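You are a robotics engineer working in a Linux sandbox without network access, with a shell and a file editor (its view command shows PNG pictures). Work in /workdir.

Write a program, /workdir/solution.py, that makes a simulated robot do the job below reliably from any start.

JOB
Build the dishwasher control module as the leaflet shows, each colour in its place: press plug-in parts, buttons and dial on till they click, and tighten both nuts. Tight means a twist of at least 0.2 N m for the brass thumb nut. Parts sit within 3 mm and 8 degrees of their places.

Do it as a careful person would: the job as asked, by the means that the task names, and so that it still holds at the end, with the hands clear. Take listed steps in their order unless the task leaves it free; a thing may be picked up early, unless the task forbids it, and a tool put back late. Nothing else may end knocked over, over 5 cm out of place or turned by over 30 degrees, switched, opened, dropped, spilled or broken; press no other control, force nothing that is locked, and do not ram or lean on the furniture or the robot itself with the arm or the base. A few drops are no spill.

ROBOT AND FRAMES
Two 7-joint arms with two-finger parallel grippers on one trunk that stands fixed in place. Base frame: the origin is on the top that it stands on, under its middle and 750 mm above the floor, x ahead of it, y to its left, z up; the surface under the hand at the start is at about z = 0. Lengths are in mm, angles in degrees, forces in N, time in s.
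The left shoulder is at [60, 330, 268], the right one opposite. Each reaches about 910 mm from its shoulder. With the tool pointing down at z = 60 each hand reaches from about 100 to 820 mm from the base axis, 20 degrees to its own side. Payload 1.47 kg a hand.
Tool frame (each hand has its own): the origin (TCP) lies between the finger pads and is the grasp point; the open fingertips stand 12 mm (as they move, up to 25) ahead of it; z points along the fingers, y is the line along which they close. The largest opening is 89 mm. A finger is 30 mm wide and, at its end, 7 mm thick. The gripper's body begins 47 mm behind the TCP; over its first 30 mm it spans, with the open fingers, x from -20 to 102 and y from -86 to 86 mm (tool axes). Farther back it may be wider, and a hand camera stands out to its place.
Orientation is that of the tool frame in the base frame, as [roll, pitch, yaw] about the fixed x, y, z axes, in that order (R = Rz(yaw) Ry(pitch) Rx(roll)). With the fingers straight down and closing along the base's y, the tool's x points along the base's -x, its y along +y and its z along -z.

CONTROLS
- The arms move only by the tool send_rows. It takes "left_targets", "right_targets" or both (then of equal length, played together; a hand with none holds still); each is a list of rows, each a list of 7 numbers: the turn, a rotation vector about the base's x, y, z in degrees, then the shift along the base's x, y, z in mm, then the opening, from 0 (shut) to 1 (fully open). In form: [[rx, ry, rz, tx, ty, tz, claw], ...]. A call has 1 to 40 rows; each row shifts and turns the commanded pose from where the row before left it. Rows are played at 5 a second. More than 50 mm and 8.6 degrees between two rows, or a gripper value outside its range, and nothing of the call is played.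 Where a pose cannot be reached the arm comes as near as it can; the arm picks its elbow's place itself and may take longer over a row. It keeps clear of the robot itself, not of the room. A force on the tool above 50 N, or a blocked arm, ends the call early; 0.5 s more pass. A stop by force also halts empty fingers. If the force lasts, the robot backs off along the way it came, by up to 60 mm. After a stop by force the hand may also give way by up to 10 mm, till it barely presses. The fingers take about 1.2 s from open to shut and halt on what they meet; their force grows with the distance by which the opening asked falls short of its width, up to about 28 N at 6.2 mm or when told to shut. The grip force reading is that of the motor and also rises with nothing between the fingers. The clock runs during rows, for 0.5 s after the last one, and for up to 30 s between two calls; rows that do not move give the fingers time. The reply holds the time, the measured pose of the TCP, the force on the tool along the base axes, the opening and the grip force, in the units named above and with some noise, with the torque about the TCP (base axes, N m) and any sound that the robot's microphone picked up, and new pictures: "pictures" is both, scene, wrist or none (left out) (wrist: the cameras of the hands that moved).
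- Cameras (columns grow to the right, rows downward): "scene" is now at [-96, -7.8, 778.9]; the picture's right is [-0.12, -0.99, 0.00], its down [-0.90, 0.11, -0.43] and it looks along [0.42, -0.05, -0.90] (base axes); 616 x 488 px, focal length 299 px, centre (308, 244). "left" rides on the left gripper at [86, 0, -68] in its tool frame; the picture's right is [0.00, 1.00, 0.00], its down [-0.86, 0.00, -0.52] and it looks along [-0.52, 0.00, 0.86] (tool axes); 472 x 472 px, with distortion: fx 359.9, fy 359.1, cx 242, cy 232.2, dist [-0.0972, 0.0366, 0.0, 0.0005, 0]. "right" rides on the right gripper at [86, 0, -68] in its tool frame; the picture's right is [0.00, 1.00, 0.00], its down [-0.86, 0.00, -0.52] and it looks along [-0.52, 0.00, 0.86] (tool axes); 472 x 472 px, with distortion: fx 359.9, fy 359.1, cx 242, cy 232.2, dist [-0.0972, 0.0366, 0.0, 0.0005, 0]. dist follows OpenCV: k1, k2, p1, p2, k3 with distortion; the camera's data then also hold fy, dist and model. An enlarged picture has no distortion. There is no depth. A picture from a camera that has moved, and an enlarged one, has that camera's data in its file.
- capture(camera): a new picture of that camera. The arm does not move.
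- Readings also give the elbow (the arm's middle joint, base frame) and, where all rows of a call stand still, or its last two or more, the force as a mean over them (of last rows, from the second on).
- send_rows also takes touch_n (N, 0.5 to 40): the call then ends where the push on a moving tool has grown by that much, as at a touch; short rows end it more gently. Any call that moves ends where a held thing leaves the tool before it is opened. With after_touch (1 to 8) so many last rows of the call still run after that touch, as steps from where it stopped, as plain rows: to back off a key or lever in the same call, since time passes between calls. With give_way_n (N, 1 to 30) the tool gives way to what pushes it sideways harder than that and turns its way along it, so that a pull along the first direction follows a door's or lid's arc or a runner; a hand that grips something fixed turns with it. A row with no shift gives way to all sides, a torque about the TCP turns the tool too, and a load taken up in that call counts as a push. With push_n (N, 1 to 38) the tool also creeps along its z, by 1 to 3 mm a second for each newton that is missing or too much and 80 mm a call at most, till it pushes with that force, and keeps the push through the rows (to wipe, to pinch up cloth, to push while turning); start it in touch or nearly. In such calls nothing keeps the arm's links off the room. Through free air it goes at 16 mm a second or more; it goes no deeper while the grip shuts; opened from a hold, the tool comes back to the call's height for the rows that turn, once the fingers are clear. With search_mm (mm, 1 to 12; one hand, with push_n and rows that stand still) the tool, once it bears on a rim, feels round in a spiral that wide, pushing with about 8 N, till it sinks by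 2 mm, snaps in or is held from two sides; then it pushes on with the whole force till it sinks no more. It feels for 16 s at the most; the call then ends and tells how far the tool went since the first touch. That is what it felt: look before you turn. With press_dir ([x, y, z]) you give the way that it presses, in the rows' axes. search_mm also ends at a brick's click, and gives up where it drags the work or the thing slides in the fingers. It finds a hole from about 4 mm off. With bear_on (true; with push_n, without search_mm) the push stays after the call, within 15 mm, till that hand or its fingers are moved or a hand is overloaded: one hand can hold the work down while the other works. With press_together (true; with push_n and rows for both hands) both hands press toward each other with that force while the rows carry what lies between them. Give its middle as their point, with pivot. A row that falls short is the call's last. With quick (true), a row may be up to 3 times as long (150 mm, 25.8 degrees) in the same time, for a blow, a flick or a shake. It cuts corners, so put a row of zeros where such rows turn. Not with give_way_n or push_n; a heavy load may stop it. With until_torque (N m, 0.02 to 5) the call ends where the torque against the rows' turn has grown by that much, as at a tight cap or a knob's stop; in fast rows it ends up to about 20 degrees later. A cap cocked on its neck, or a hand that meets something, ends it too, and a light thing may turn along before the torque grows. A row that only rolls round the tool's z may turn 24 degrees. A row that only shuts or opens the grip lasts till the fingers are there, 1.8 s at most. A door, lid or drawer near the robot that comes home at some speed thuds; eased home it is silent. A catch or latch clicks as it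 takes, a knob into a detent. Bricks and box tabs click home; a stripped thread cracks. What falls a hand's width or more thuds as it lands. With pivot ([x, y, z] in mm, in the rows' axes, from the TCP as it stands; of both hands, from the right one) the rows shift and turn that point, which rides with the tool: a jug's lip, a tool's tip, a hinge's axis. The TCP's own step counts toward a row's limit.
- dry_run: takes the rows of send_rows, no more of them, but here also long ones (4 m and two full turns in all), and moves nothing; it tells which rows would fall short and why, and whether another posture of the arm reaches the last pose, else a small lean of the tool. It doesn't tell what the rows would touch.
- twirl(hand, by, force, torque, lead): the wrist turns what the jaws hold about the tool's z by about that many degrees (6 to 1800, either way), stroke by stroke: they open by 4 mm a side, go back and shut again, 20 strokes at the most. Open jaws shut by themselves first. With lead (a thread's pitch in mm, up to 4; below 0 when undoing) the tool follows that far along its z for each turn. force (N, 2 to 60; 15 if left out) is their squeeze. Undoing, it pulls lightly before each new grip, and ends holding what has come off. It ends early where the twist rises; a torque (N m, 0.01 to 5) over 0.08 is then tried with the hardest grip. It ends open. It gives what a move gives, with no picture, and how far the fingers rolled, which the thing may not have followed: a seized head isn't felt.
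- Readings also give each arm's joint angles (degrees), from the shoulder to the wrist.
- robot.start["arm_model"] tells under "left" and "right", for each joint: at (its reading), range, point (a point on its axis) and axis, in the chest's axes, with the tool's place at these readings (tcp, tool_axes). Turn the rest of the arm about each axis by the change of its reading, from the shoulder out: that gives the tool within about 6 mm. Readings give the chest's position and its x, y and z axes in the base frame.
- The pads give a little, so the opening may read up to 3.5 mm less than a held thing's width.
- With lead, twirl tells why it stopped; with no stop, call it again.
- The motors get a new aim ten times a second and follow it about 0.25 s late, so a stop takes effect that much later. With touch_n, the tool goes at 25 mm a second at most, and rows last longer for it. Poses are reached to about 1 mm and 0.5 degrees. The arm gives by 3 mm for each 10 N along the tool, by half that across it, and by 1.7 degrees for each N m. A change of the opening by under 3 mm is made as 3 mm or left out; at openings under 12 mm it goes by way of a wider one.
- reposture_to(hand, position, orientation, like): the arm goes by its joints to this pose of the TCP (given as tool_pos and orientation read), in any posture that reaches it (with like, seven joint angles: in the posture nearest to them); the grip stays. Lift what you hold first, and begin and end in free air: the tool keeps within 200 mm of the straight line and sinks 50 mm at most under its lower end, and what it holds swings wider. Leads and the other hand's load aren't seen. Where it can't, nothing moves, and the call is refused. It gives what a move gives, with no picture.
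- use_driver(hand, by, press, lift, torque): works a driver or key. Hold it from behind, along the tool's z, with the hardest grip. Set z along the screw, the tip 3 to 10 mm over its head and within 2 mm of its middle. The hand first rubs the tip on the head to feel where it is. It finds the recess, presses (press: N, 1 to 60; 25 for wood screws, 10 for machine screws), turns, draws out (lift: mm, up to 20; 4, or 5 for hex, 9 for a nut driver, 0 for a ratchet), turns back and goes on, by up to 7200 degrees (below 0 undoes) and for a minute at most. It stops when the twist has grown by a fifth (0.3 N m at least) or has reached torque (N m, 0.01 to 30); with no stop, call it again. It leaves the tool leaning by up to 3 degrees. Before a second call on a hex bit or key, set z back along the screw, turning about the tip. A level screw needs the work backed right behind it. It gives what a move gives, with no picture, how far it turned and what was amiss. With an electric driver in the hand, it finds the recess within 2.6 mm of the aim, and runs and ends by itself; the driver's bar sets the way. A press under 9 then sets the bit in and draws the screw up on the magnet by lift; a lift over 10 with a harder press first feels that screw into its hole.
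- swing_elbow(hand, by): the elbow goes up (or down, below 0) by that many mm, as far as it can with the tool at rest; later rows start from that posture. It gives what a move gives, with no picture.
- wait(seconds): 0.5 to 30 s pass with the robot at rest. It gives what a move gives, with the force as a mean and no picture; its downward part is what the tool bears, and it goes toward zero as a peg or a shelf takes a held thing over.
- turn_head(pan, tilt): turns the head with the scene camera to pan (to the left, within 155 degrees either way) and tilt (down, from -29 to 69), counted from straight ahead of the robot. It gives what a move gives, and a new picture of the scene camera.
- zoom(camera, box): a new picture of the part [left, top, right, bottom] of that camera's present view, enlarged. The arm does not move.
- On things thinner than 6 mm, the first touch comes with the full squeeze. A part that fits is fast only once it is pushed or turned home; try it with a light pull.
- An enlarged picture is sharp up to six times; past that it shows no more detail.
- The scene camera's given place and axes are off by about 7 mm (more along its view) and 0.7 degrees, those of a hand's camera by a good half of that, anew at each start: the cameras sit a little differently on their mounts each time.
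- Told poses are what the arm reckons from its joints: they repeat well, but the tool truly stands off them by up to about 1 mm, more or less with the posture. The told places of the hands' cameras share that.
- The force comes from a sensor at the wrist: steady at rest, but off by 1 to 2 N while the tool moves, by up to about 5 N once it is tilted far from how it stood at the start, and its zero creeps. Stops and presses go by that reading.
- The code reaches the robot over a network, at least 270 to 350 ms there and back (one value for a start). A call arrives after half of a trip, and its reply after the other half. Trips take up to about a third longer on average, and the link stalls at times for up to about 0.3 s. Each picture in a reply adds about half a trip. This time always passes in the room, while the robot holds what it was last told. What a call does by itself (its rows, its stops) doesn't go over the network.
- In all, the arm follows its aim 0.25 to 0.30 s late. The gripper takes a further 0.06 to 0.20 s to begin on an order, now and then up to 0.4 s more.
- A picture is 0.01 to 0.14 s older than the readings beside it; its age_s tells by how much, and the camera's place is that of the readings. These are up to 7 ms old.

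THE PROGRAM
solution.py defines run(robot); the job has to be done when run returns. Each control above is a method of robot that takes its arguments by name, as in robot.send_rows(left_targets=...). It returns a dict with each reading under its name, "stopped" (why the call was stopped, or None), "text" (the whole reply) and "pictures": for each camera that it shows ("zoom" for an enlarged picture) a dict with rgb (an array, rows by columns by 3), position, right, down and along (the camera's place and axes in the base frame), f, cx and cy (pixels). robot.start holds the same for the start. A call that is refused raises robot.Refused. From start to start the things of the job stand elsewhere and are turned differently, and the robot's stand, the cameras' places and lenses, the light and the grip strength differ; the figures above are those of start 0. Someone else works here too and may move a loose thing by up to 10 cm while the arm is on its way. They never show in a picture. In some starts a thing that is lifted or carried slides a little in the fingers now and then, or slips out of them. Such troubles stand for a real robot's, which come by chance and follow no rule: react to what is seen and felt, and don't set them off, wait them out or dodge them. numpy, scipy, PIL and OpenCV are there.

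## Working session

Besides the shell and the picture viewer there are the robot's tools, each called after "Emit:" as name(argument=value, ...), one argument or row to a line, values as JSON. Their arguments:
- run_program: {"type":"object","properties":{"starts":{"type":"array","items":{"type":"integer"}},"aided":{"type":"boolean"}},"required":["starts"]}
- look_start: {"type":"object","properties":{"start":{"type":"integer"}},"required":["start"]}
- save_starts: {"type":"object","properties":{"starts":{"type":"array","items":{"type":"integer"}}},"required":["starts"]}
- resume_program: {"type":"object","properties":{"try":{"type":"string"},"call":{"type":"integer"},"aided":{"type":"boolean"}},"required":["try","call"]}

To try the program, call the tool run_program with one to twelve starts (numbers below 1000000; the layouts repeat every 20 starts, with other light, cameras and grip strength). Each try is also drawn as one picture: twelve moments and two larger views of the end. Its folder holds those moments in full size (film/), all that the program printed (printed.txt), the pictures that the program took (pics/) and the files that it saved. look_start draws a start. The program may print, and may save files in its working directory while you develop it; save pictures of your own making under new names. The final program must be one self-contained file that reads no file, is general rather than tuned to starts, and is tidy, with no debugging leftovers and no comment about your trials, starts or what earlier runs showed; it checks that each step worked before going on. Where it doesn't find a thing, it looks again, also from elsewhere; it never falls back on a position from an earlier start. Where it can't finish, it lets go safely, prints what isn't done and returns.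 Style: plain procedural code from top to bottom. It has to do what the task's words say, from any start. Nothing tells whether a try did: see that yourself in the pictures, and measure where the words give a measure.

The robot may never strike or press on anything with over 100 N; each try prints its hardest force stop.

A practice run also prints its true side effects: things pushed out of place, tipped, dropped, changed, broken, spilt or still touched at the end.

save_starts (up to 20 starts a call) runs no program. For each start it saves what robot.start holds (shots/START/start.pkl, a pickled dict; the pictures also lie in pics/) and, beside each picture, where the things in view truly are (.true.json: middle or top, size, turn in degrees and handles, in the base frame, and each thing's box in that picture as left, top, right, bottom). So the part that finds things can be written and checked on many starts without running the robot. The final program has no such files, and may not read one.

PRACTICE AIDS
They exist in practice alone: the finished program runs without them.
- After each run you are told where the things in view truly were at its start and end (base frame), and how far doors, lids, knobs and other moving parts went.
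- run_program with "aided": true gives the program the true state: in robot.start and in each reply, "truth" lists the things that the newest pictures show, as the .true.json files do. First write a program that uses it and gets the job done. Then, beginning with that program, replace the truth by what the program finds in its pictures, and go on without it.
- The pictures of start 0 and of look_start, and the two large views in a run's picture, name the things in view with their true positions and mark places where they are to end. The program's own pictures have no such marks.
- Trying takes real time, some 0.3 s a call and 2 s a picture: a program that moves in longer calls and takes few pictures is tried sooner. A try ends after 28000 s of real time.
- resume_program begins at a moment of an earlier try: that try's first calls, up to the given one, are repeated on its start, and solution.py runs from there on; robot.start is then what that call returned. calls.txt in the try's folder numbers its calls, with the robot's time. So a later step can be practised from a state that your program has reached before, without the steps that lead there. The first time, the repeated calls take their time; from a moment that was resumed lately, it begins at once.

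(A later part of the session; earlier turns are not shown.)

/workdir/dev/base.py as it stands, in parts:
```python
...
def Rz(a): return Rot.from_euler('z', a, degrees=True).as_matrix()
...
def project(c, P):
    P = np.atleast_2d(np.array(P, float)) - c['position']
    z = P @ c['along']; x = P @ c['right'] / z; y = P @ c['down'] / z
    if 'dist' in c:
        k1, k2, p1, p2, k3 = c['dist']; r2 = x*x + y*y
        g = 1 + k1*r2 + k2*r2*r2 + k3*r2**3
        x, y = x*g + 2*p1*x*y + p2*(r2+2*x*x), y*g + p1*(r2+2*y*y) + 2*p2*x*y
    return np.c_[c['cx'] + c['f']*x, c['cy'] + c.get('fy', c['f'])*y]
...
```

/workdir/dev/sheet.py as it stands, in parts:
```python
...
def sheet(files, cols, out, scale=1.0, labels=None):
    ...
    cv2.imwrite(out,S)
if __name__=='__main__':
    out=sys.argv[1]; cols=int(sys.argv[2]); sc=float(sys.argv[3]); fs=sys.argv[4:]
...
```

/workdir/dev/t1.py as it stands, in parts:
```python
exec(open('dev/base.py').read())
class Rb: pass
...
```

View /workdir/dev/s1.png

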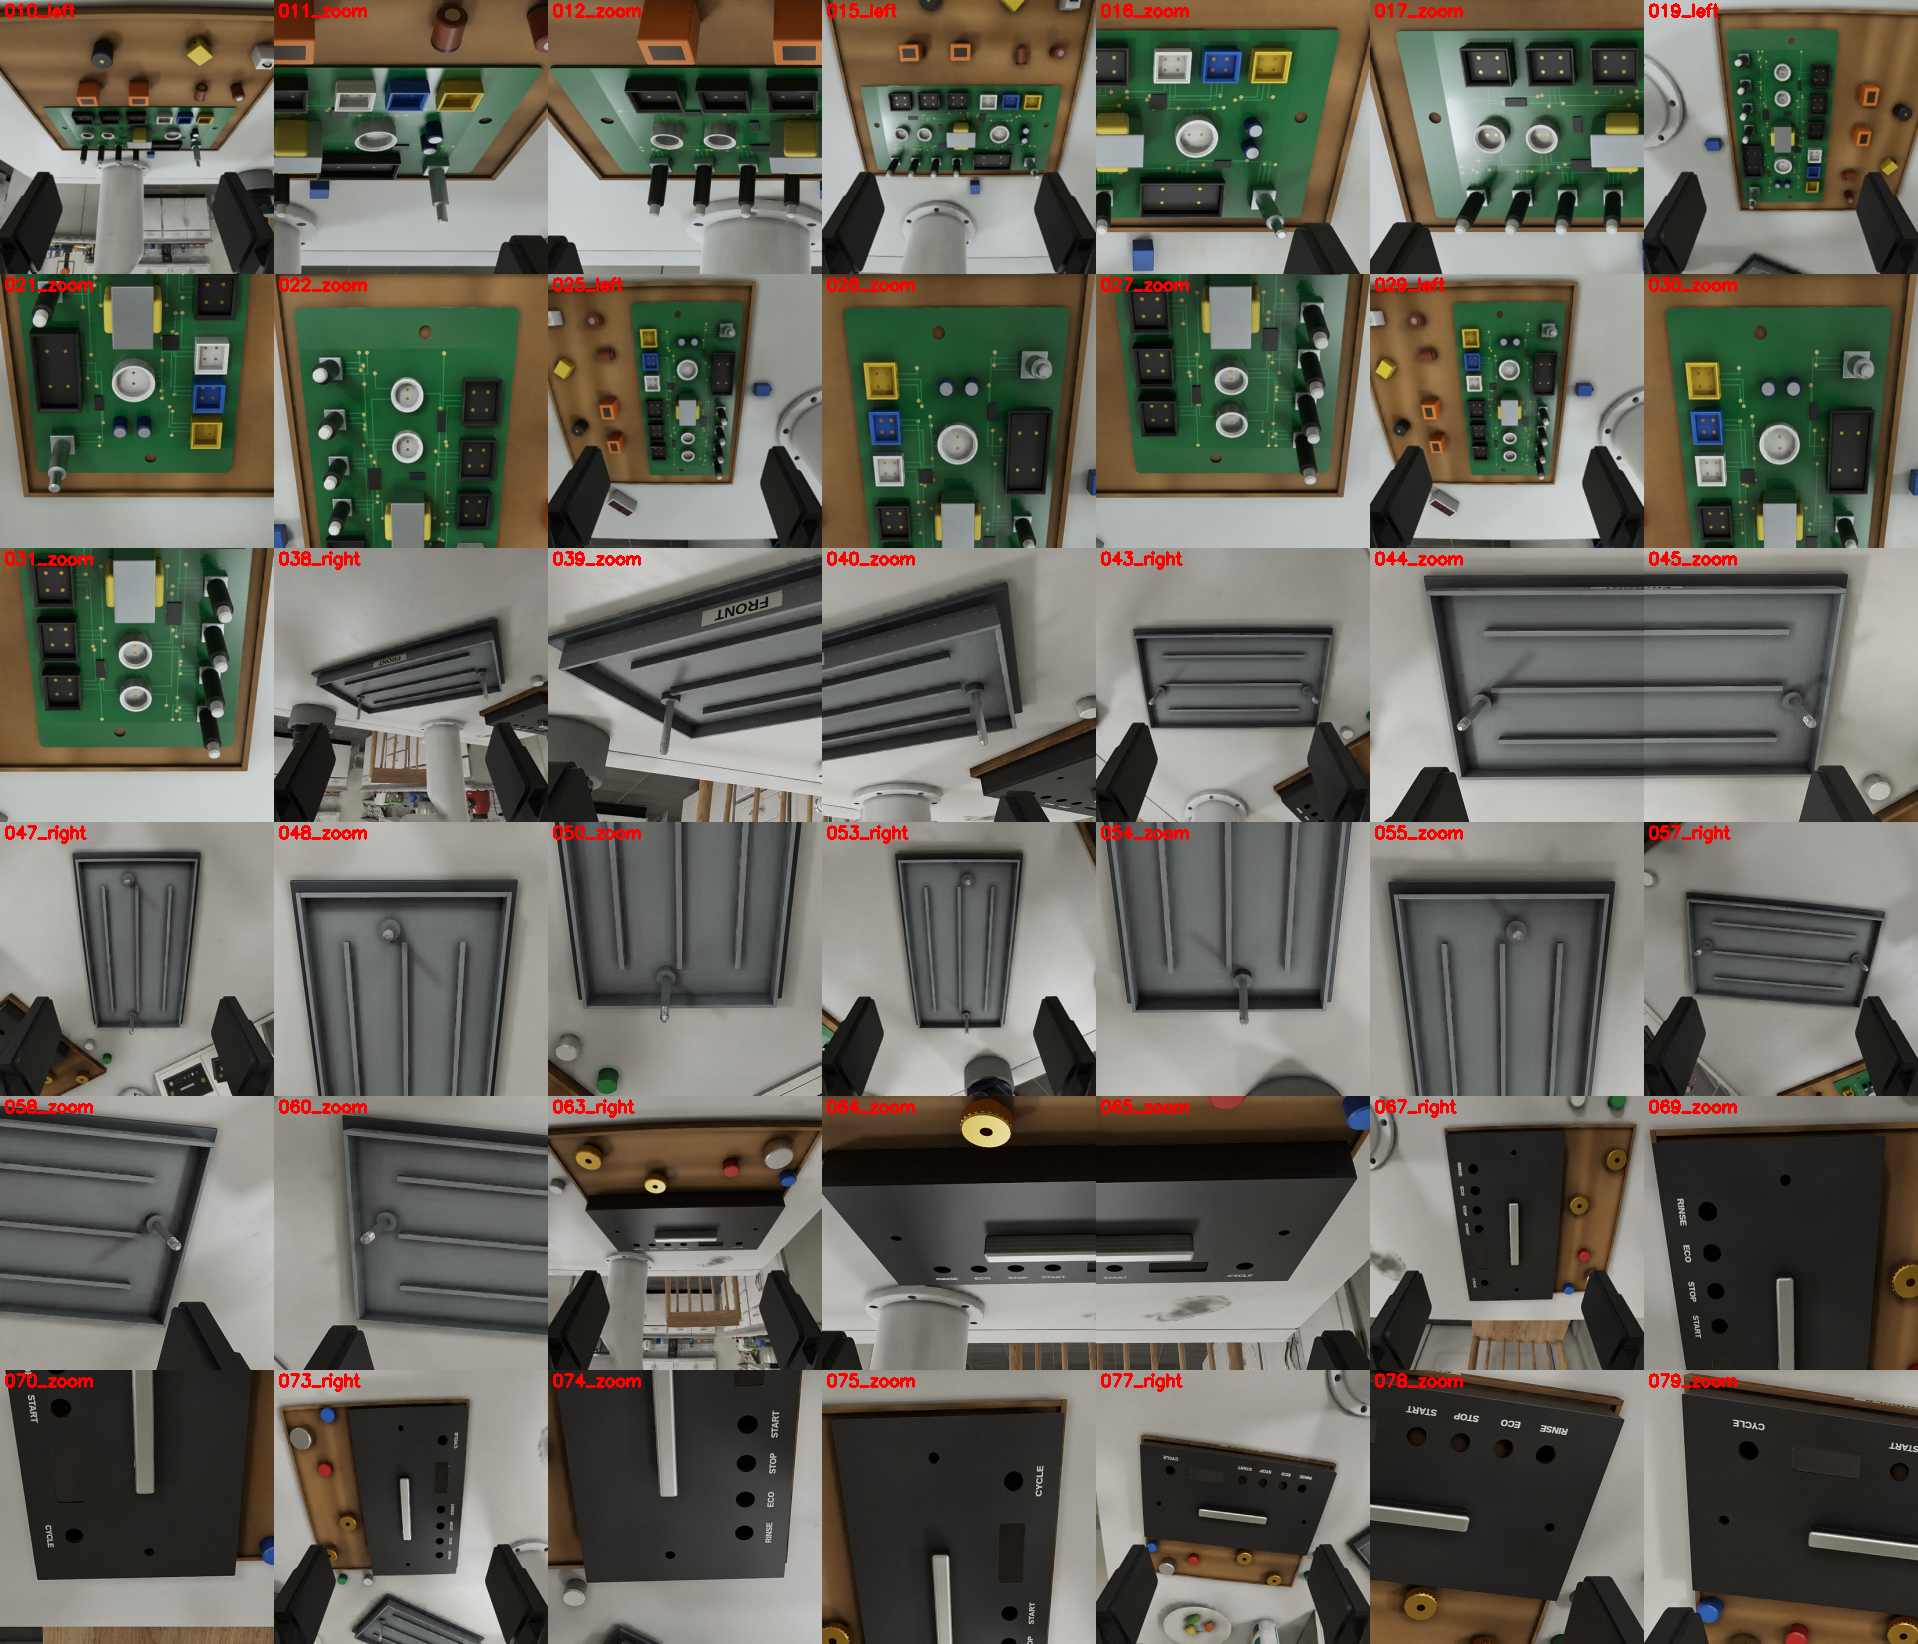

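```bash
cd /workdir; cat > dev/t2.py <<'E'
exec(open('dev/base.py').read())
L4=[]
import json,glob
def load(run,n):
    f=glob.glob(f'runs/{run}*/pics/{n:03d}_*.json')[0]; c=json.load(open(f))
    for k in ('position','right','down','along'): c[k]=np.array(c[k])
    c['rgb']=cv2.imread(f[:-4]+'png')[:,:,::-1].copy(); return c
def ortho(c, o, yaw, z, xr, yr, s):
    X,Y=np.meshgrid(np.arange(xr[0],xr[1],1/s), np.arange(yr[1],yr[0],-1/s))
    P=np.c_[X.ravel(),Y.ravel(),0*X.ravel()]@Rz(yaw).T+[o[0],o[1],z]
    uv=project(c,P).reshape(X.shape+(2,)).astype(np.float32)
    return cv2.remap(c['rgb'],uv[...,0],uv[...,1],cv2.INTER_CUBIC)[:,:,::-1].copy()
def grid(im,xr,yr,s,step=10):
    im=im.copy(); o=im.copy()
    for x in range(int(np.ceil(xr[0]/step))*step,xr[1],step):
        u=int((x-xr[0])*s); cv2.line(o,(u,0),(u,im.shape[0]),(255,0,255),1); cv2.putText(im,str(x),(u+1,12),0,.4,(0,255,255),1);cv2.putText(o,str(x),(u+1,12),0,.4,(0,255,255),1)
    for y in range(int(np.ceil(yr[0]/step))*step,yr[1],step):
        v=int((yr[1]-y)*s); cv2.line(o,(0,v),(im.shape[1],v),(255,0,255),1); cv2.putText(im,str(y),(1,v-1),0,.4,(0,255,255),1);cv2.putText(o,str(y),(1,v-1),0,.4,(0,255,255),1)
    return cv2.addWeighted(im,.7,o,.3,0)
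if __name__=='__main__':
    xr,yr,s=(-130,130),(-70,70),7
    a=ortho(load('004',26),(251,290),-90,10,xr,yr,s); b=ortho(load('004',27),(251,290),-90,10,xr,yr,s)
    a[:,:910]=b[:,:910]
    cv2.imwrite('dev/s1.png',grid(a,xr,yr,s))
    xr,yr,s=(-150,150),(-90,90),3
    a=ortho(load('004',13),(261,-117),144,8,xr,yr,s)
    b=ortho(load('004',18),(276,-477),-88,36,xr,yr,s)
    cv2.imwrite('dev/s2.png',np.hstack([grid(a,xr,yr,s,20),grid(b,xr,yr,s,20)]))
E
python3 dev/t2.py
```

```text
(no output)
```

View /workdir/dev/s1.png

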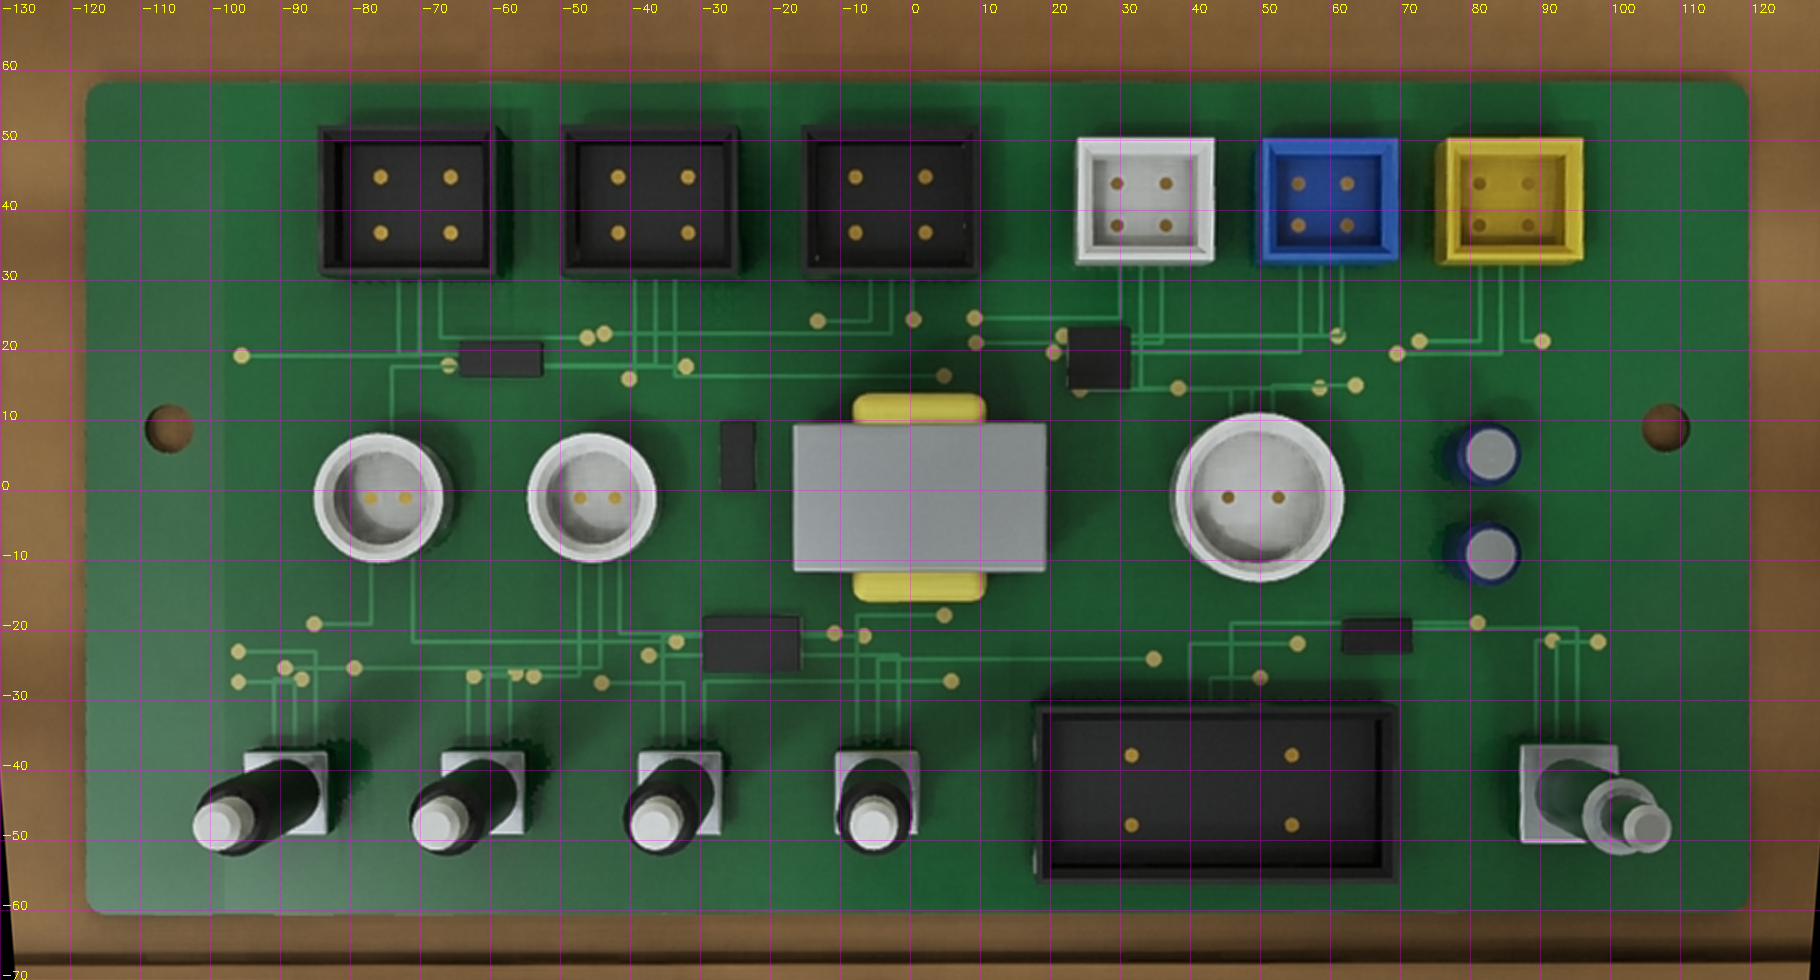

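View /workdir/dev/s2.png

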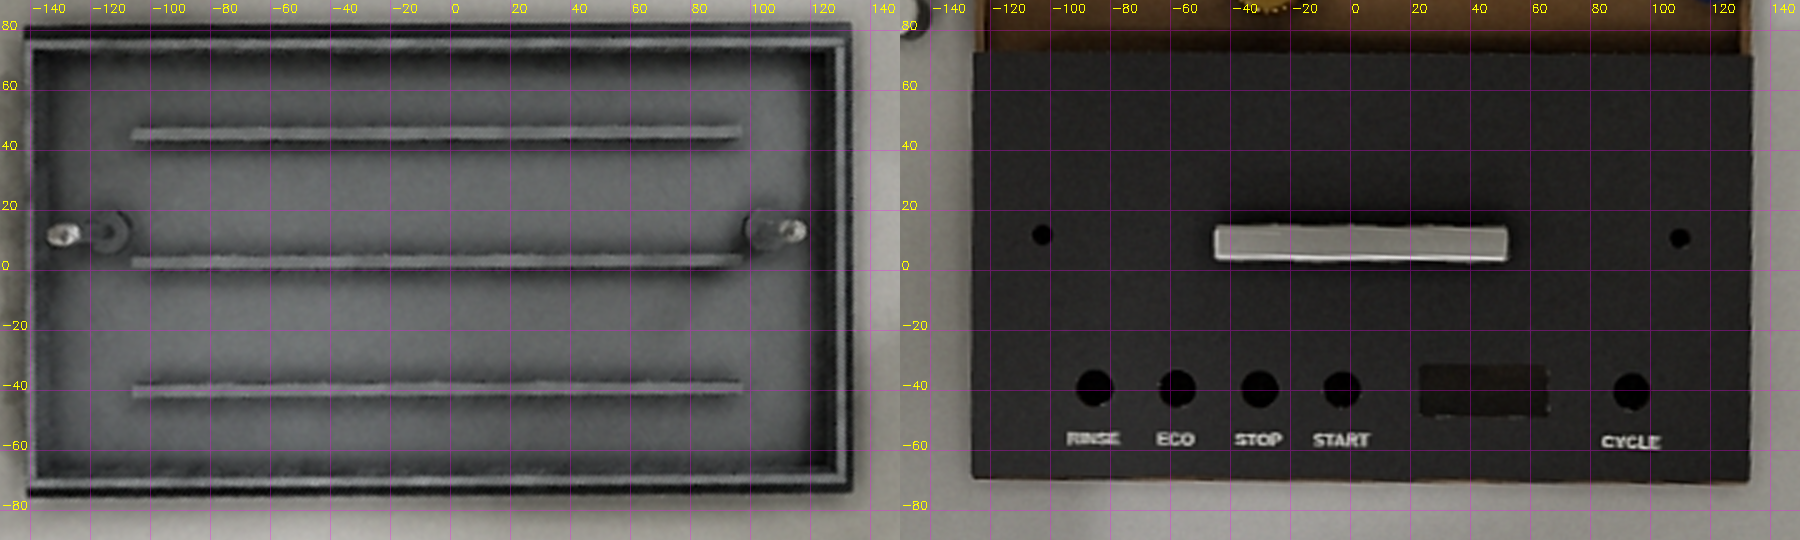

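```bash
cd /workdir; cat > dev/fitlib.py <<'E'
exec(open('/workdir/dev/base.py').read())
import json,glob
from scipy.optimize import least_squares
def load(run,n):
    f=glob.glob(f'/workdir/runs/{run}*/pics/{n:03d}_*.json')[0]; c=json.load(open(f))
    for k in ('position','right','down','along'): c[k]=np.array(c[k])
    c['rgb']=cv2.imread(f[:-4]+'png')[:,:,::-1].copy(); return c
def camR(c): return Rot.from_matrix(np.array([c['right'],c['down'],c['along']]).T).as_matrix()
def withpose(c,R,p):
    d=dict(c); d['right'],d['down'],d['along']=R.T; d['position']=p; return d
def adj(c,m):
    R=camR(c); return withpose(c,R@Rot.from_rotvec(m[3:6],degrees=True).as_matrix(),c['position']+R@m[:3])
def seg(a,b,n,trim=.08):
    a=np.array(a,float);b=np.array(b,float); t=np.linspace(trim,1-trim,n)[:,None]
    return np.c_[a+(b-a)*t, np.tile((b-a)/np.linalg.norm(b-a),(n,1))]
def rect(x,y,z,w,d,n=6,m=None,trim=.1):
    c=[(x-w/2,y-d/2,z),(x+w/2,y-d/2,z),(x+w/2,y+d/2,z),(x-w/2,y+d/2,z)]
    return np.vstack([seg(c[i],c[(i+1)%4],(n,m or n)[i%2],trim) for i in range(4)])
def circ(x,y,z,r,n=16):
    a=np.arange(n)*2*np.pi/n
    return np.c_[x+r*np.cos(a),y+r*np.sin(a),z+0*a,-np.sin(a),np.cos(a),0*a]
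def cylsil(x,y,z0,z1,r,eye,n=5):
    d=np.array([eye[0]-x,eye[1]-y]); a=np.arctan2(d[1],d[0]); b=np.arccos(min(1,r/np.linalg.norm(d)))
    return np.vstack([seg((x+r*np.cos(t),y+r*np.sin(t),z0),(x+r*np.cos(t),y+r*np.sin(t),z1),n) for t in (a+b,a-b)])
def hidden(P,eye,solids,eps=.15):
    d=eye-P; d[np.abs(d)<1e-9]=1e-9; out=np.zeros(len(P),bool)
    for s in solids:
        if len(s)==6:
            x,y,w,dd,z0,z1=s; lo=np.array([x-w/2,y-dd/2,z0])+eps; hi=np.array([x+w/2,y+dd/2,z1])-eps
            a=(lo-P)/d;b=(hi-P)/d; t0=np.minimum(a,b).max(1);t1=np.maximum(a,b).min(1)
        else:
            x,y,r,z0,z1=s; o=P[:,:2]-[x,y]; A=(d[:,:2]**2).sum(1);B=(o*d[:,:2]).sum(1);C=(o*o).sum(1)-(r-eps)**2
            D=B*B-A*C; q=np.sqrt(np.maximum(D,0)); a=(z0+eps-P[:,2])/d[:,2];b=(z1-eps-P[:,2])/d[:,2]
            t0=np.maximum((-B-q)/A,np.minimum(a,b));t1=np.minimum((-B+q)/A,np.maximum(a,b)); t1[D<0]=-1
        out|=(t1>np.maximum(t0,0))&(t0<1)
    return out
def find(img,uv,n,reach,thr=6):
    s=np.arange(-reach-1.5,reach+1.51,.5); tau=np.c_[-n[:,1],n[:,0]]
    prof=0
    for t in (-1.2,0,1.2):
        q=(uv[:,None]+s[None,:,None]*n[:,None]+t*tau[:,None]).astype(np.float32)
        prof=prof+cv2.remap(img,q[...,0],q[...,1],cv2.INTER_LINEAR,borderMode=cv2.BORDER_REPLICATE)/3
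    g=np.linalg.norm(prof[:,4:]-prof[:,:-4],axis=2); s=s[2:-2]
    pk=(g[:,1:-1]>=g[:,:-2])&(g[:,1:-1]>g[:,2:])
    sc=g[:,1:-1]*pk*np.exp(-.5*(s[1:-1]/reach*1.3)**2); k=sc.argmax(1)+1; i=np.arange(len(uv))
    a,b,c=g[i,k-1],g[i,k],g[i,k+1]
    return s[k]+.25*(a-c)/np.minimum(a-2*b+c,-1e-6), (sc.max(1)>thr)
def fit(model,par,free,cams,groups,reaches,out=None,half=0.,fixmount=False):
    "par has ox oy oz yaw and m0..m5; per-group pose slack"
    G=sorted(set(groups)); x=np.r_[[par[k] for k in free],np.zeros(6*len(G))]; nf=len(free)
    imgs=[cv2.GaussianBlur(c['rgb'].astype(np.float32),(0,0),.6) for c in cams]
    def state(x):
        p=dict(par); p.update(zip(free,x[:nf])); R=Rz(p['yaw']); o=np.array([p['ox'],p['oy'],p['oz']]); cs=[]
        for c,g in zip(cams,groups):
            k=nf+6*G.index(g); c=adj(c,np.array([p[f'm{i}'] for i in range(6)])+x[k:k+6])
            cs.append(withpose(c,R.T@camR(c),R.T@(c['position']-o)))
        return p,cs
    for reach in reaches:
        p,cs=state(x); M=[]
        for c,img in zip(cs,imgs):
            E,sol=model(p,c['position']); uv=project(c,E[:,:3])-half; t=project(c,E[:,:3]+.1*E[:,3:])-half-uv; t/=np.linalg.norm(t,axis=1)[:,None]; n=np.c_[-t[:,1],t[:,0]]
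            ok=~hidden(E[:,:3],c['position'],sol)&(uv>3).all(1)&(uv<468).all(1)&((E[:,:3]-c['position'])@c['along']>50)
            rp=max(1.5,reach*c['f']/np.linalg.norm(c['position']))
            d,good=find(img,uv,n,rp); ok&=good
            M.append((ok,(uv+d[:,None]*n)[ok],n[ok],rp))
        def res(x):
            p,cs=state(x); r=[]
            for c,(ok,q,n,rp) in zip(cs,M):
                E,_=model(p,c['position']); e=((project(c,E[ok,:3])-half-q)*n).sum(1); sc=max(.4,rp/4)
                r.append(np.sign(e)*np.sqrt(np.log1p((e/sc)**2)))
            return np.r_[np.concatenate(r),x[nf:]/np.tile([.3,.3,.3,.06,.06,.06],len(G)),[(p[f'm{i}'])/(3 if i<3 else .4) for i in range(6)]]
        x=least_squares(res,x,max_nfev=6,x_scale='jac').x
    p,cs=state(x)
    es=[np.median(np.abs(((project(c,model(p,c['position'])[0][ok,:3])-half-q)*n).sum(1))) for c,(ok,q,n,rp) in zip(cs,M)]
    print('med px',np.array(es)); print({k:round(float(p[k]),2) for k in free}); print(x[nf:].reshape(-1,6))
    if out:
        from sheet import sheet
        ims=[]
        for c in cs:
            im=cv2.resize(c['rgb'][:,:,::-1],None,fx=2,fy=2,interpolation=cv2.INTER_CUBIC); E,sol=model(p,c['position'])
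            for u,v in (project(c,E[~hidden(E[:,:3],c['position'],sol),:3])-half)*2+.5: 
                if abs(u)<2000 and abs(v)<2000: cv2.circle(im,(int(u*16),int(v*16)),16,(0,0,255),-1,cv2.LINE_AA,4)
            ims.append(im)
        sheet([ims[i] for i in out],2,'/workdir/dev/s1.png')
    return p
E
cat > dev/fb.py <<'E'
from fitlib import *
par=dict(ox=251,oy=290,oz=8,yaw=-90,**{f'm{i}':0 for i in range(6)},t=2,hx=108,hy=10,hr=3.5,
 r0=-72,r1=-38,r2=-4,ry=42,rw=25,rd=21,rh=9,c0=32,c1=58,c2=84,cy=42,cw=19.4,cd=17.4,ch=9,f0=-76,f1=-46,fy=0,fr=9,fh=9,bx=48,by=0,br=12,bh=9,
 dx=42,dy=-42,dw=51,dd=25,dh=9,s0=-90,s1=-62,s2=-34,s3=-6,sy=-42,s4=92,sr=3,sh=43,tx=0,ty=0,tw=34,td=20,th=22,dz=4,sR=5,sH=34,ciw=14.6,cid=12.6,cih=7.5,capx=80,capy0=6,capy1=-8,caph=13,capr=3.4,qw=12,qh=6,kh=43,kr=3,kH=34,kR=5)
def model(p,eye):
    E=[rect(0,0,p['t'],240,120,40,20,.04)]; so=[]
    E+=[circ(s*p['hx'],p['hy'],p['t'],p['hr'],10) for s in (-1,1)]
    for k in range(3):
        E+=[rect(p[f'r{k}'],p['ry'],p['rh'],p['rw'],p['rd']),rect(p[f'c{k}'],p['cy'],p['ch'],p['cw'],p['cd']),rect(p[f'c{k}'],p['cy'],p['cih'],p['ciw'],p['cid'],3),rect(p[f'c{k}'],p['cy'],p['t'],p['cw'],p['cd'],3)]
        so+=[(p[f'r{k}'],p['ry'],p['rw'],p['rd'],0,p['rh']),(p[f'c{k}'],p['cy'],p['cw'],p['cd'],0,p['dz'])]
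        for sx in (-1,1):
            so+=[(p[f'c{k}']+sx*(p['cw']/2-.6),p['cy'],1.2,p['cd'],0,p['ch']),(p[f'c{k}'],p['cy']+sx*(p['cd']/2-.6),p['cw'],1.2,0,p['ch'])]
            for sy in (-1,1):
                E+=[circ(p[f'c{k}']+3.5*sx,p['cy']+3*sy,p['dz'],1,4)]
    for x,y,r,h in ((p['f0'],p['fy'],p['fr'],p['fh']),(p['f1'],p['fy'],p['fr'],p['fh']),(p['bx'],p['by'],p['br'],p['bh'])):
        E+=[circ(x,y,h,r,24),circ(x,y,p['t'],r,12)]; so+=[(x,y,r,0,h)]
    E+=[rect(p['dx'],p['dy'],p['dh'],p['dw'],p['dd'],10,6),rect(p['tx'],p['ty'],p['th'],p['tw'],p['td'],10,6)]
    so+=[(p['dx'],p['dy'],p['dw'],p['dd'],0,p['dh']),(p['tx'],p['ty'],p['tw'],p['td'],0,p['th'])]
    for k in range(4):
        x=p[f's{k}']; E+=[circ(x,p['sy'],p['sh'],p['sr'],12),circ(x,p['sy'],p['sH'],p['sR'],12),cylsil(x,p['sy'],10,30,p['sR'],eye,3),rect(x,p['sy'],p['qh'],p['qw'],p['qw'],3)]
        so+=[(x,p['sy'],p['sr'],0,p['sh']),(x,p['sy'],p['sR'],0,p['sH'])]
    x=p['s4']; E+=[circ(x,p['sy'],p['kh'],p['kr'],16),circ(x,p['sy'],p['kH'],p['kR'],16)]; so+=[(x,p['sy'],p['kr'],0,p['kh']),(x,p['sy'],p['kR'],0,p['kH'])]
    E+=[circ(p['capx'],p[k],p['caph'],p['capr'],10) for k in ('capy0','capy1')]
    return np.vstack(E),so
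cams=[load('004',26),load('004',27)]+[load('006',n) for n in (11,12,16,17,21,22,26,27)]
groups=[0,0,1,1,2,2,3,3,4,4]
pose_=['ox','oy','oz','yaw']+[f'm{i}' for i in range(6)]
p=fit(model,par,pose_,cams,groups,[5,4,3,2,1.5],half=.5)
p=fit(model,p,[k for k in p if k!='t'],cams,groups,[2,1.5,1,.8,.6],out=[2,4,5,6],half=.5)
pickle.dump(p,open('/workdir/dev/pb.pkl','wb'))
E
cd dev; time python3 fb.py
```

```text
med px [0.41 0.64 1.05 1.01 0.63 0.54 0.74 0.47 0.37 0.58]
{'ox': 250.66, 'oy': 289.81, 'oz': 8.49, 'yaw': -90.24, 'm0': 2.87, 'm1': 0.6, 'm2': -3.08, 'm3': 0.03, 'm4': -0.34, 'm5': 0.2}
[[-0.18  0.2  -0.47 -0.08 -0.03 -0.  ]
 [-0.1  -0.13  0.09  0.11  0.04 -0.02]
 [-0.09 -0.13  0.11  0.    0.05  0.  ]
 [ 0.12 -0.01  0.2  -0.06  0.03  0.02]
 [ 0.28  0.07  0.03  0.03 -0.09  0.  ]]
med px [0.13 0.14 0.2  0.17 0.13 0.15 0.15 0.17 0.12 0.17]
{'ox': 250.82, 'oy': 290.0, 'oz': 7.46, 'yaw': -90.05, 'm0': 2.46, 'm1': 1.2, 'm2': -2.42, 'm3': 0.2, 'm4': -0.25, 'm5': 0.06, 'hx': 107.98, 'hy': 9.99, 'hr': 3.49, 'r0': -71.53, 'r1': -37.53, 'r2': -3.52, 'ry': 42.46, 'rw': 24.23, 'rd': 20.21, 'rh': 9.96, 'c0': 32.01, 'c1': 58.02, 'c2': 84.0, 'cy': 42.0, 'cw': 19.18, 'cd': 17.18, 'ch': 10.04, 'f0': -75.97, 'f1': -45.96, 'fy': 0.0, 'fr': 9.09, 'fh': 10.0, 'bx': 48.02, 'by': -0.01, 'br': 11.88, 'bh': 10.07, 'dx': 41.58, 'dy': -41.56, 'dw': 50.17, 'dd': 24.28, 'dh': 9.96, 's0': -89.94, 's1': -61.96, 's2': -33.94, 's3': -5.97, 'sy': -41.96, 's4': 91.99, 'sr': 2.85, 'sh': 40.86, 'tx': -0.01, 'ty': 0.08, 'tw': 33.83, 'td': 19.91, 'th': 24.87, 'dz': 4.03, 'sR': 4.87, 'sH': 33.19, 'ciw': 14.85, 'cid': 12.86, 'cih': 8.75, 'capx': 80.01, 'capy0': 6.01, 'capy1': -7.98, 'caph': 12.14, 'capr': 3.5, 'qw': 11.89, 'qh': 6.7, 'kh': 42.03, 'kr': 3.04, 'kH': 31.44, 'kR': 5.01}
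[[-0.14  0.14 -0.05 -0.17  0.01  0.  ]
 [-0.09 -0.02  0.03  0.16  0.    0.02]
 [-0.15  0.07  0.04  0.09  0.03 -0.01]
 [ 0.19 -0.05  0.03 -0.04  0.07  0.02]
 [ 0.22 -0.12 -0.07 -0.05 -0.11 -0.03]]
real	1m51.478s
user	1m57.141s
sys	0m0.212s
```

View /workdir/dev/s1.png

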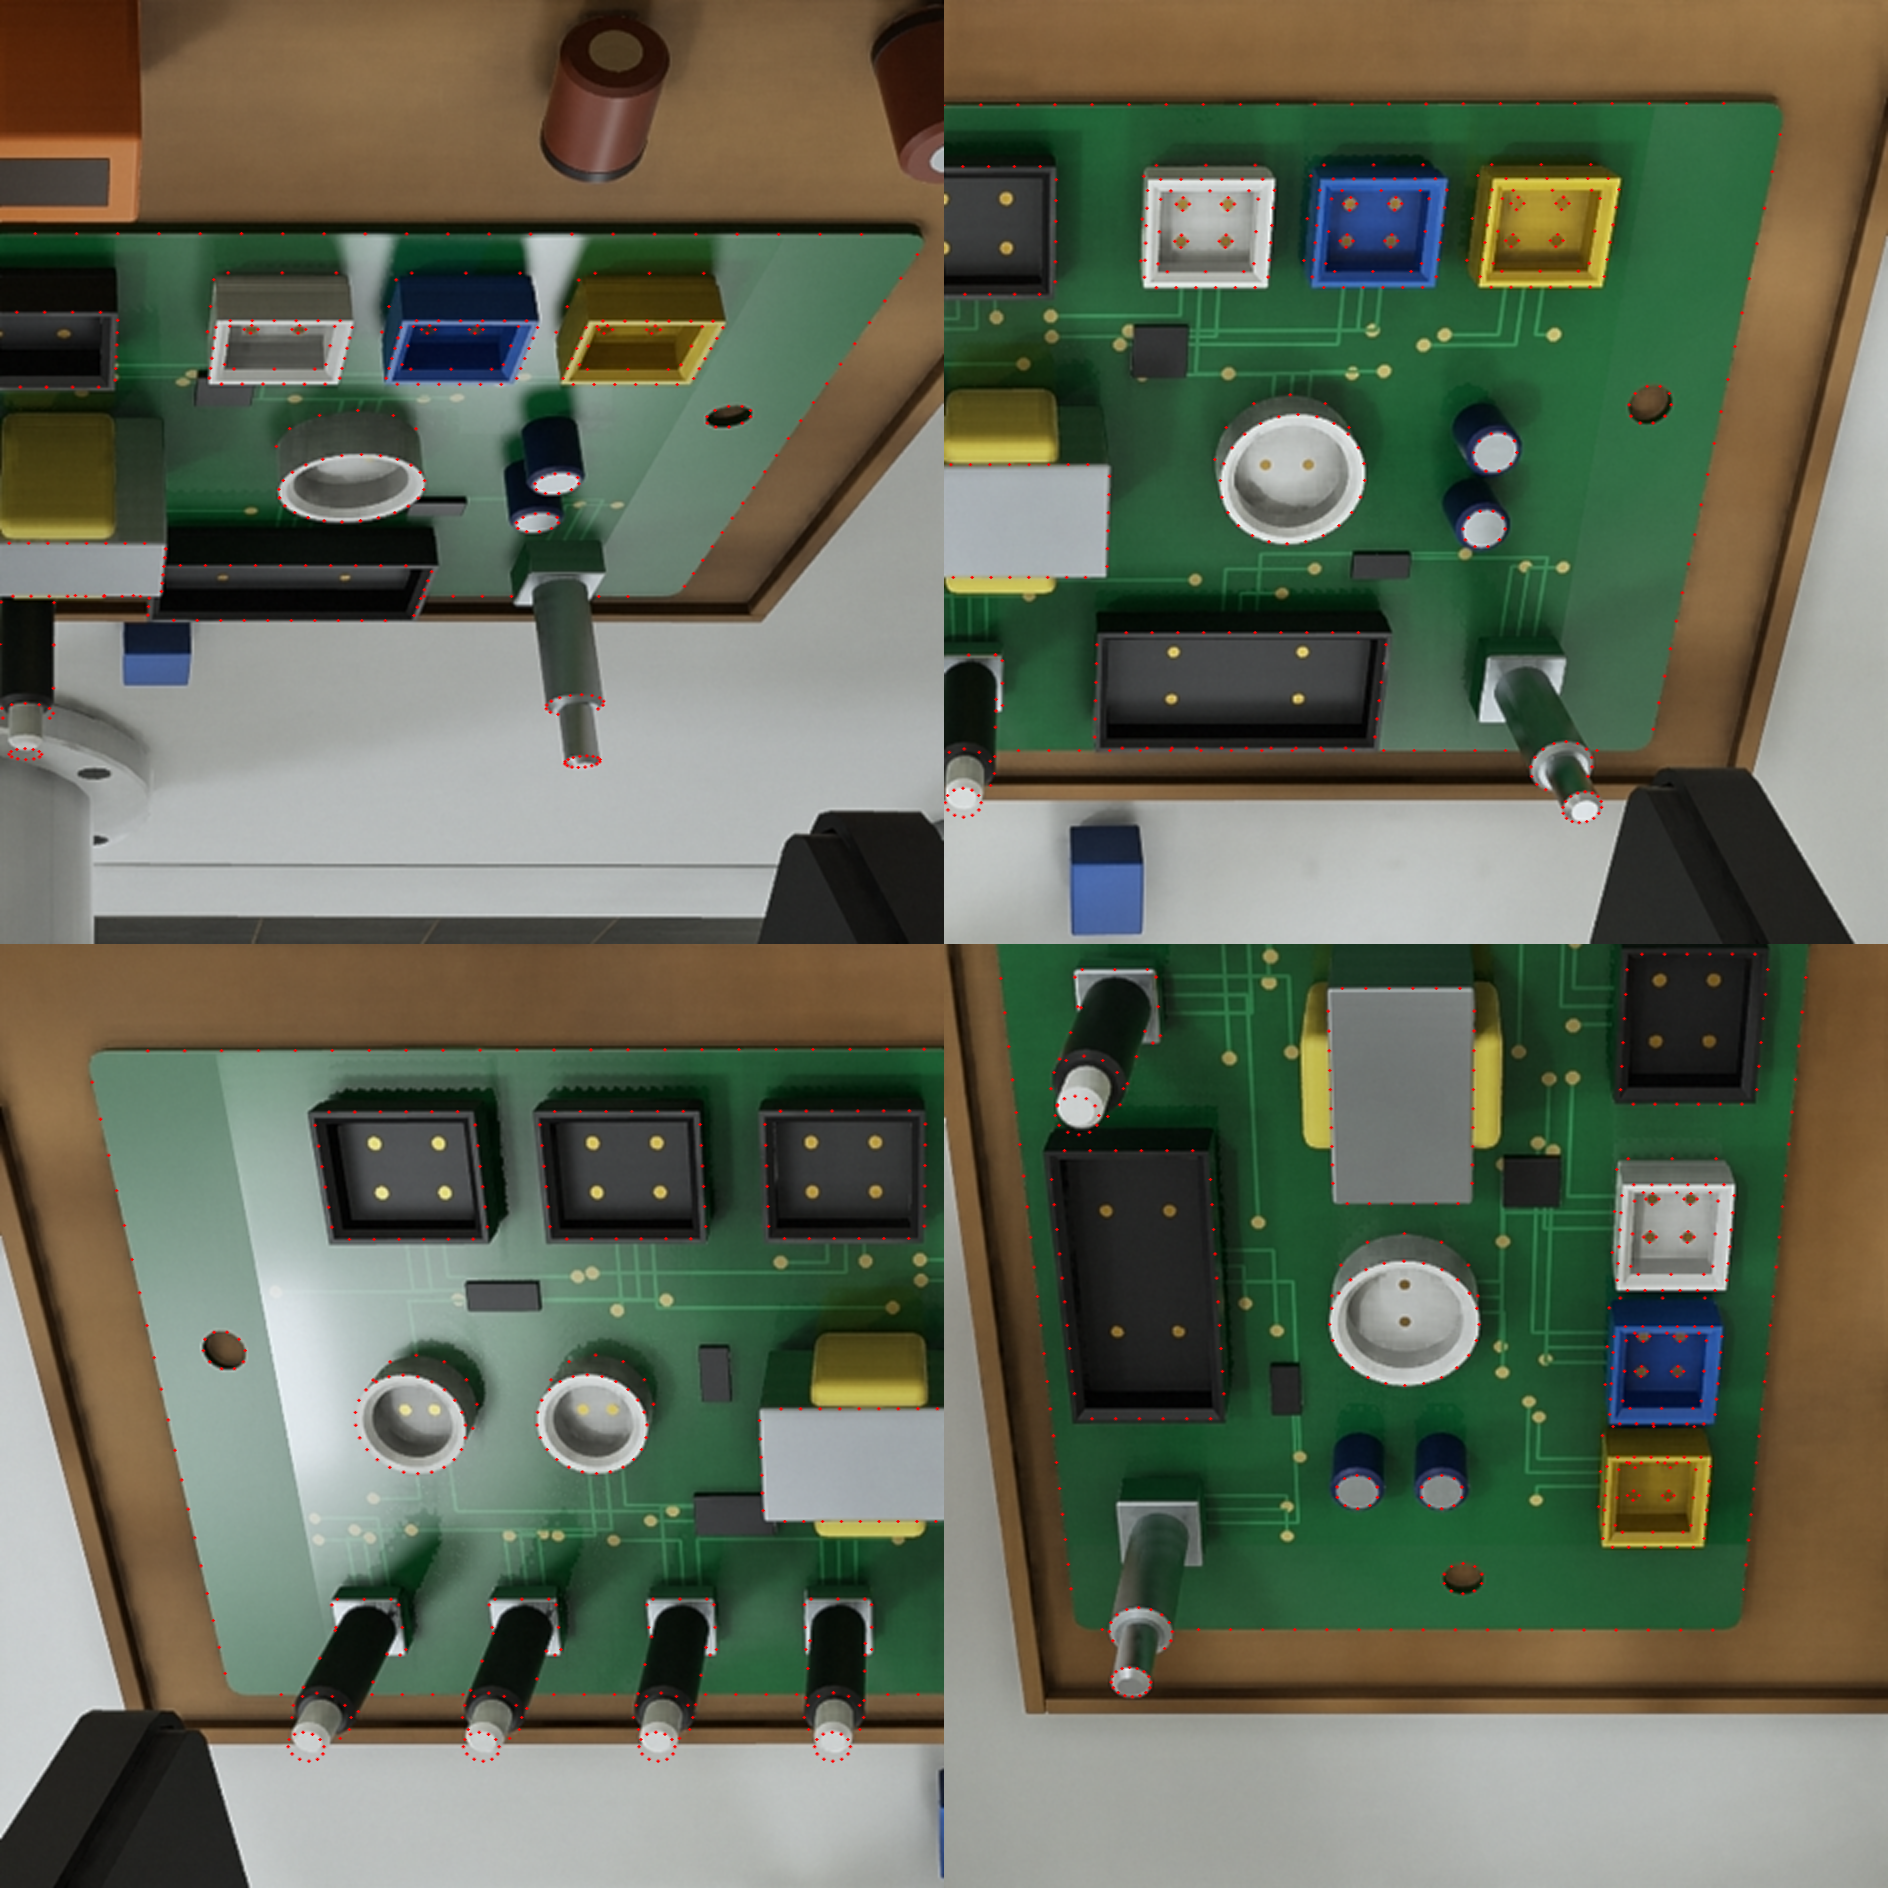

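```bash
cd /workdir/dev; cat > fh.py <<'E'
from fitlib import *
par=dict(ox=261,oy=-117,oz=0,yaw=144,**{f'm{i}':0 for i in range(6)},bt=4,ow=264,od=144,wh=22,iw=256,id=136,rl=200,rw=4,rh=8,ry=42,hx=108,hy=10,br=7,bh=10,sr=3,sh=58,fl=4,lw=46,lz0=7,lz1=19,tr=2)
def model(p,eye):
    E=[rect(0,0,p['bt'],280,160,30,18,.03),rect(0,0,0,280,160,20,12,.03),rect(0,0,p['wh'],p['ow'],p['od'],30,18,.03),rect(0,0,p['wh'],p['iw'],p['id'],30,18,.03)]
    so=[(0,0,280,160,0,p['bt'])]
    tw=(p['ow']-p['iw'])/2; td=(p['od']-p['id'])/2
    for s in (-1,1):
        so+=[(s*(p['ow']-tw)/2,0,tw,p['od'],0,p['wh']),(0,s*(p['od']-td)/2,p['ow'],td,0,p['wh']),(s*p['hx'],p['hy'],p['br'],0,p['bh']),(s*p['hx'],p['hy'],p['sr'],0,p['sh'])]
        E+=[circ(s*p['hx'],p['hy'],p['bh'],p['br'],16),cylsil(s*p['hx'],p['hy'],15,50,p['sr'],eye,6)]
    for y in (-p['ry'],0,p['ry']):
        E+=[rect(0,y,p['rh'],p['rl'],p['rw'],16,2,.1)]
    return np.vstack(E),so
cams=[load('004',n) for n in (14,15,16)]+[load('006',n) for n in (39,40,44,45,48,50,54,55,58,60)]
groups=[0,0,0,1,1,2,2,3,3,4,4,5,5]
pose_=['ox','oy','oz','yaw']+[f'm{i}' for i in range(6)]
def outline(p,eye):
    E,so=model(p,eye); return E[:160],so
p=fit(outline,par,pose_,cams,groups,[8,6,4,2,1.5],half=.5)
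p=fit(model,p,[k for k in p if k not in ('fl','lw','lz0','lz1','tr','sh')],cams,groups,[5,4,3,2,1,.7],out=[3,5,7,11],half=.5)
pickle.dump(p,open('/workdir/dev/ph.pkl','wb'))
E
time python3 fh.py
```

```text
med px [0.62 0.2  2.91 0.4  0.21 0.5  0.45 0.3  0.13 0.19 0.31 0.39 0.29]
{'ox': 259.12, 'oy': -116.94, 'oz': -1.74, 'yaw': 143.86, 'm0': 2.52, 'm1': -0.02, 'm2': -2.73, 'm3': 0.41, 'm4': 0.06, 'm5': 0.42}
[[ 0.11  0.09  0.24 -0.03  0.02 -0.  ]
 [-0.    0.   -0.02  0.01  0.    0.01]
 [-0.11  0.09  0.07 -0.01 -0.03 -0.01]
 [ 0.21 -0.6   1.22  0.08  0.06 -0.01]
 [-0.08  0.71 -1.26 -0.1  -0.03  0.01]
 [-0.11 -0.29 -0.28  0.07 -0.03  0.01]]
med px [0.23 0.13 0.22 0.33 0.33 0.19 0.27 0.11 0.13 0.16 0.11 0.14 0.15]
{'ox': 260.5, 'oy': -117.01, 'oz': 5.24, 'yaw': 144.16, 'm0': 2.02, 'm1': 0.22, 'm2': -3.21, 'm3': 0.39, 'm4': 0.32, 'm5': 0.21, 'bt': -0.02, 'ow': 258.25, 'od': 143.82, 'wh': 18.48, 'iw': 258.25, 'id': 138.23, 'rl': 202.81, 'rw': 3.85, 'rh': 4.68, 'ry': 43.17, 'hx': 108.04, 'hy': 10.02, 'br': 7.02, 'bh': 12.6, 'sr': 2.96}
[[-0.18 -0.   -0.06 -0.16 -0.01 -0.  ]
 [ 0.26 -0.04 -0.07  0.13  0.02  0.07]
 [ 0.01 -0.12  0.08  0.04  0.14  0.05]
 [ 0.09 -0.07 -0.12 -0.14  0.05 -0.01]
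 [-0.07  0.32  0.14  0.21 -0.07 -0.04]
 [-0.09 -0.08  0.01 -0.06 -0.12 -0.07]]
real	0m38.332s
user	0m44.213s
sys	0m0.124s
```

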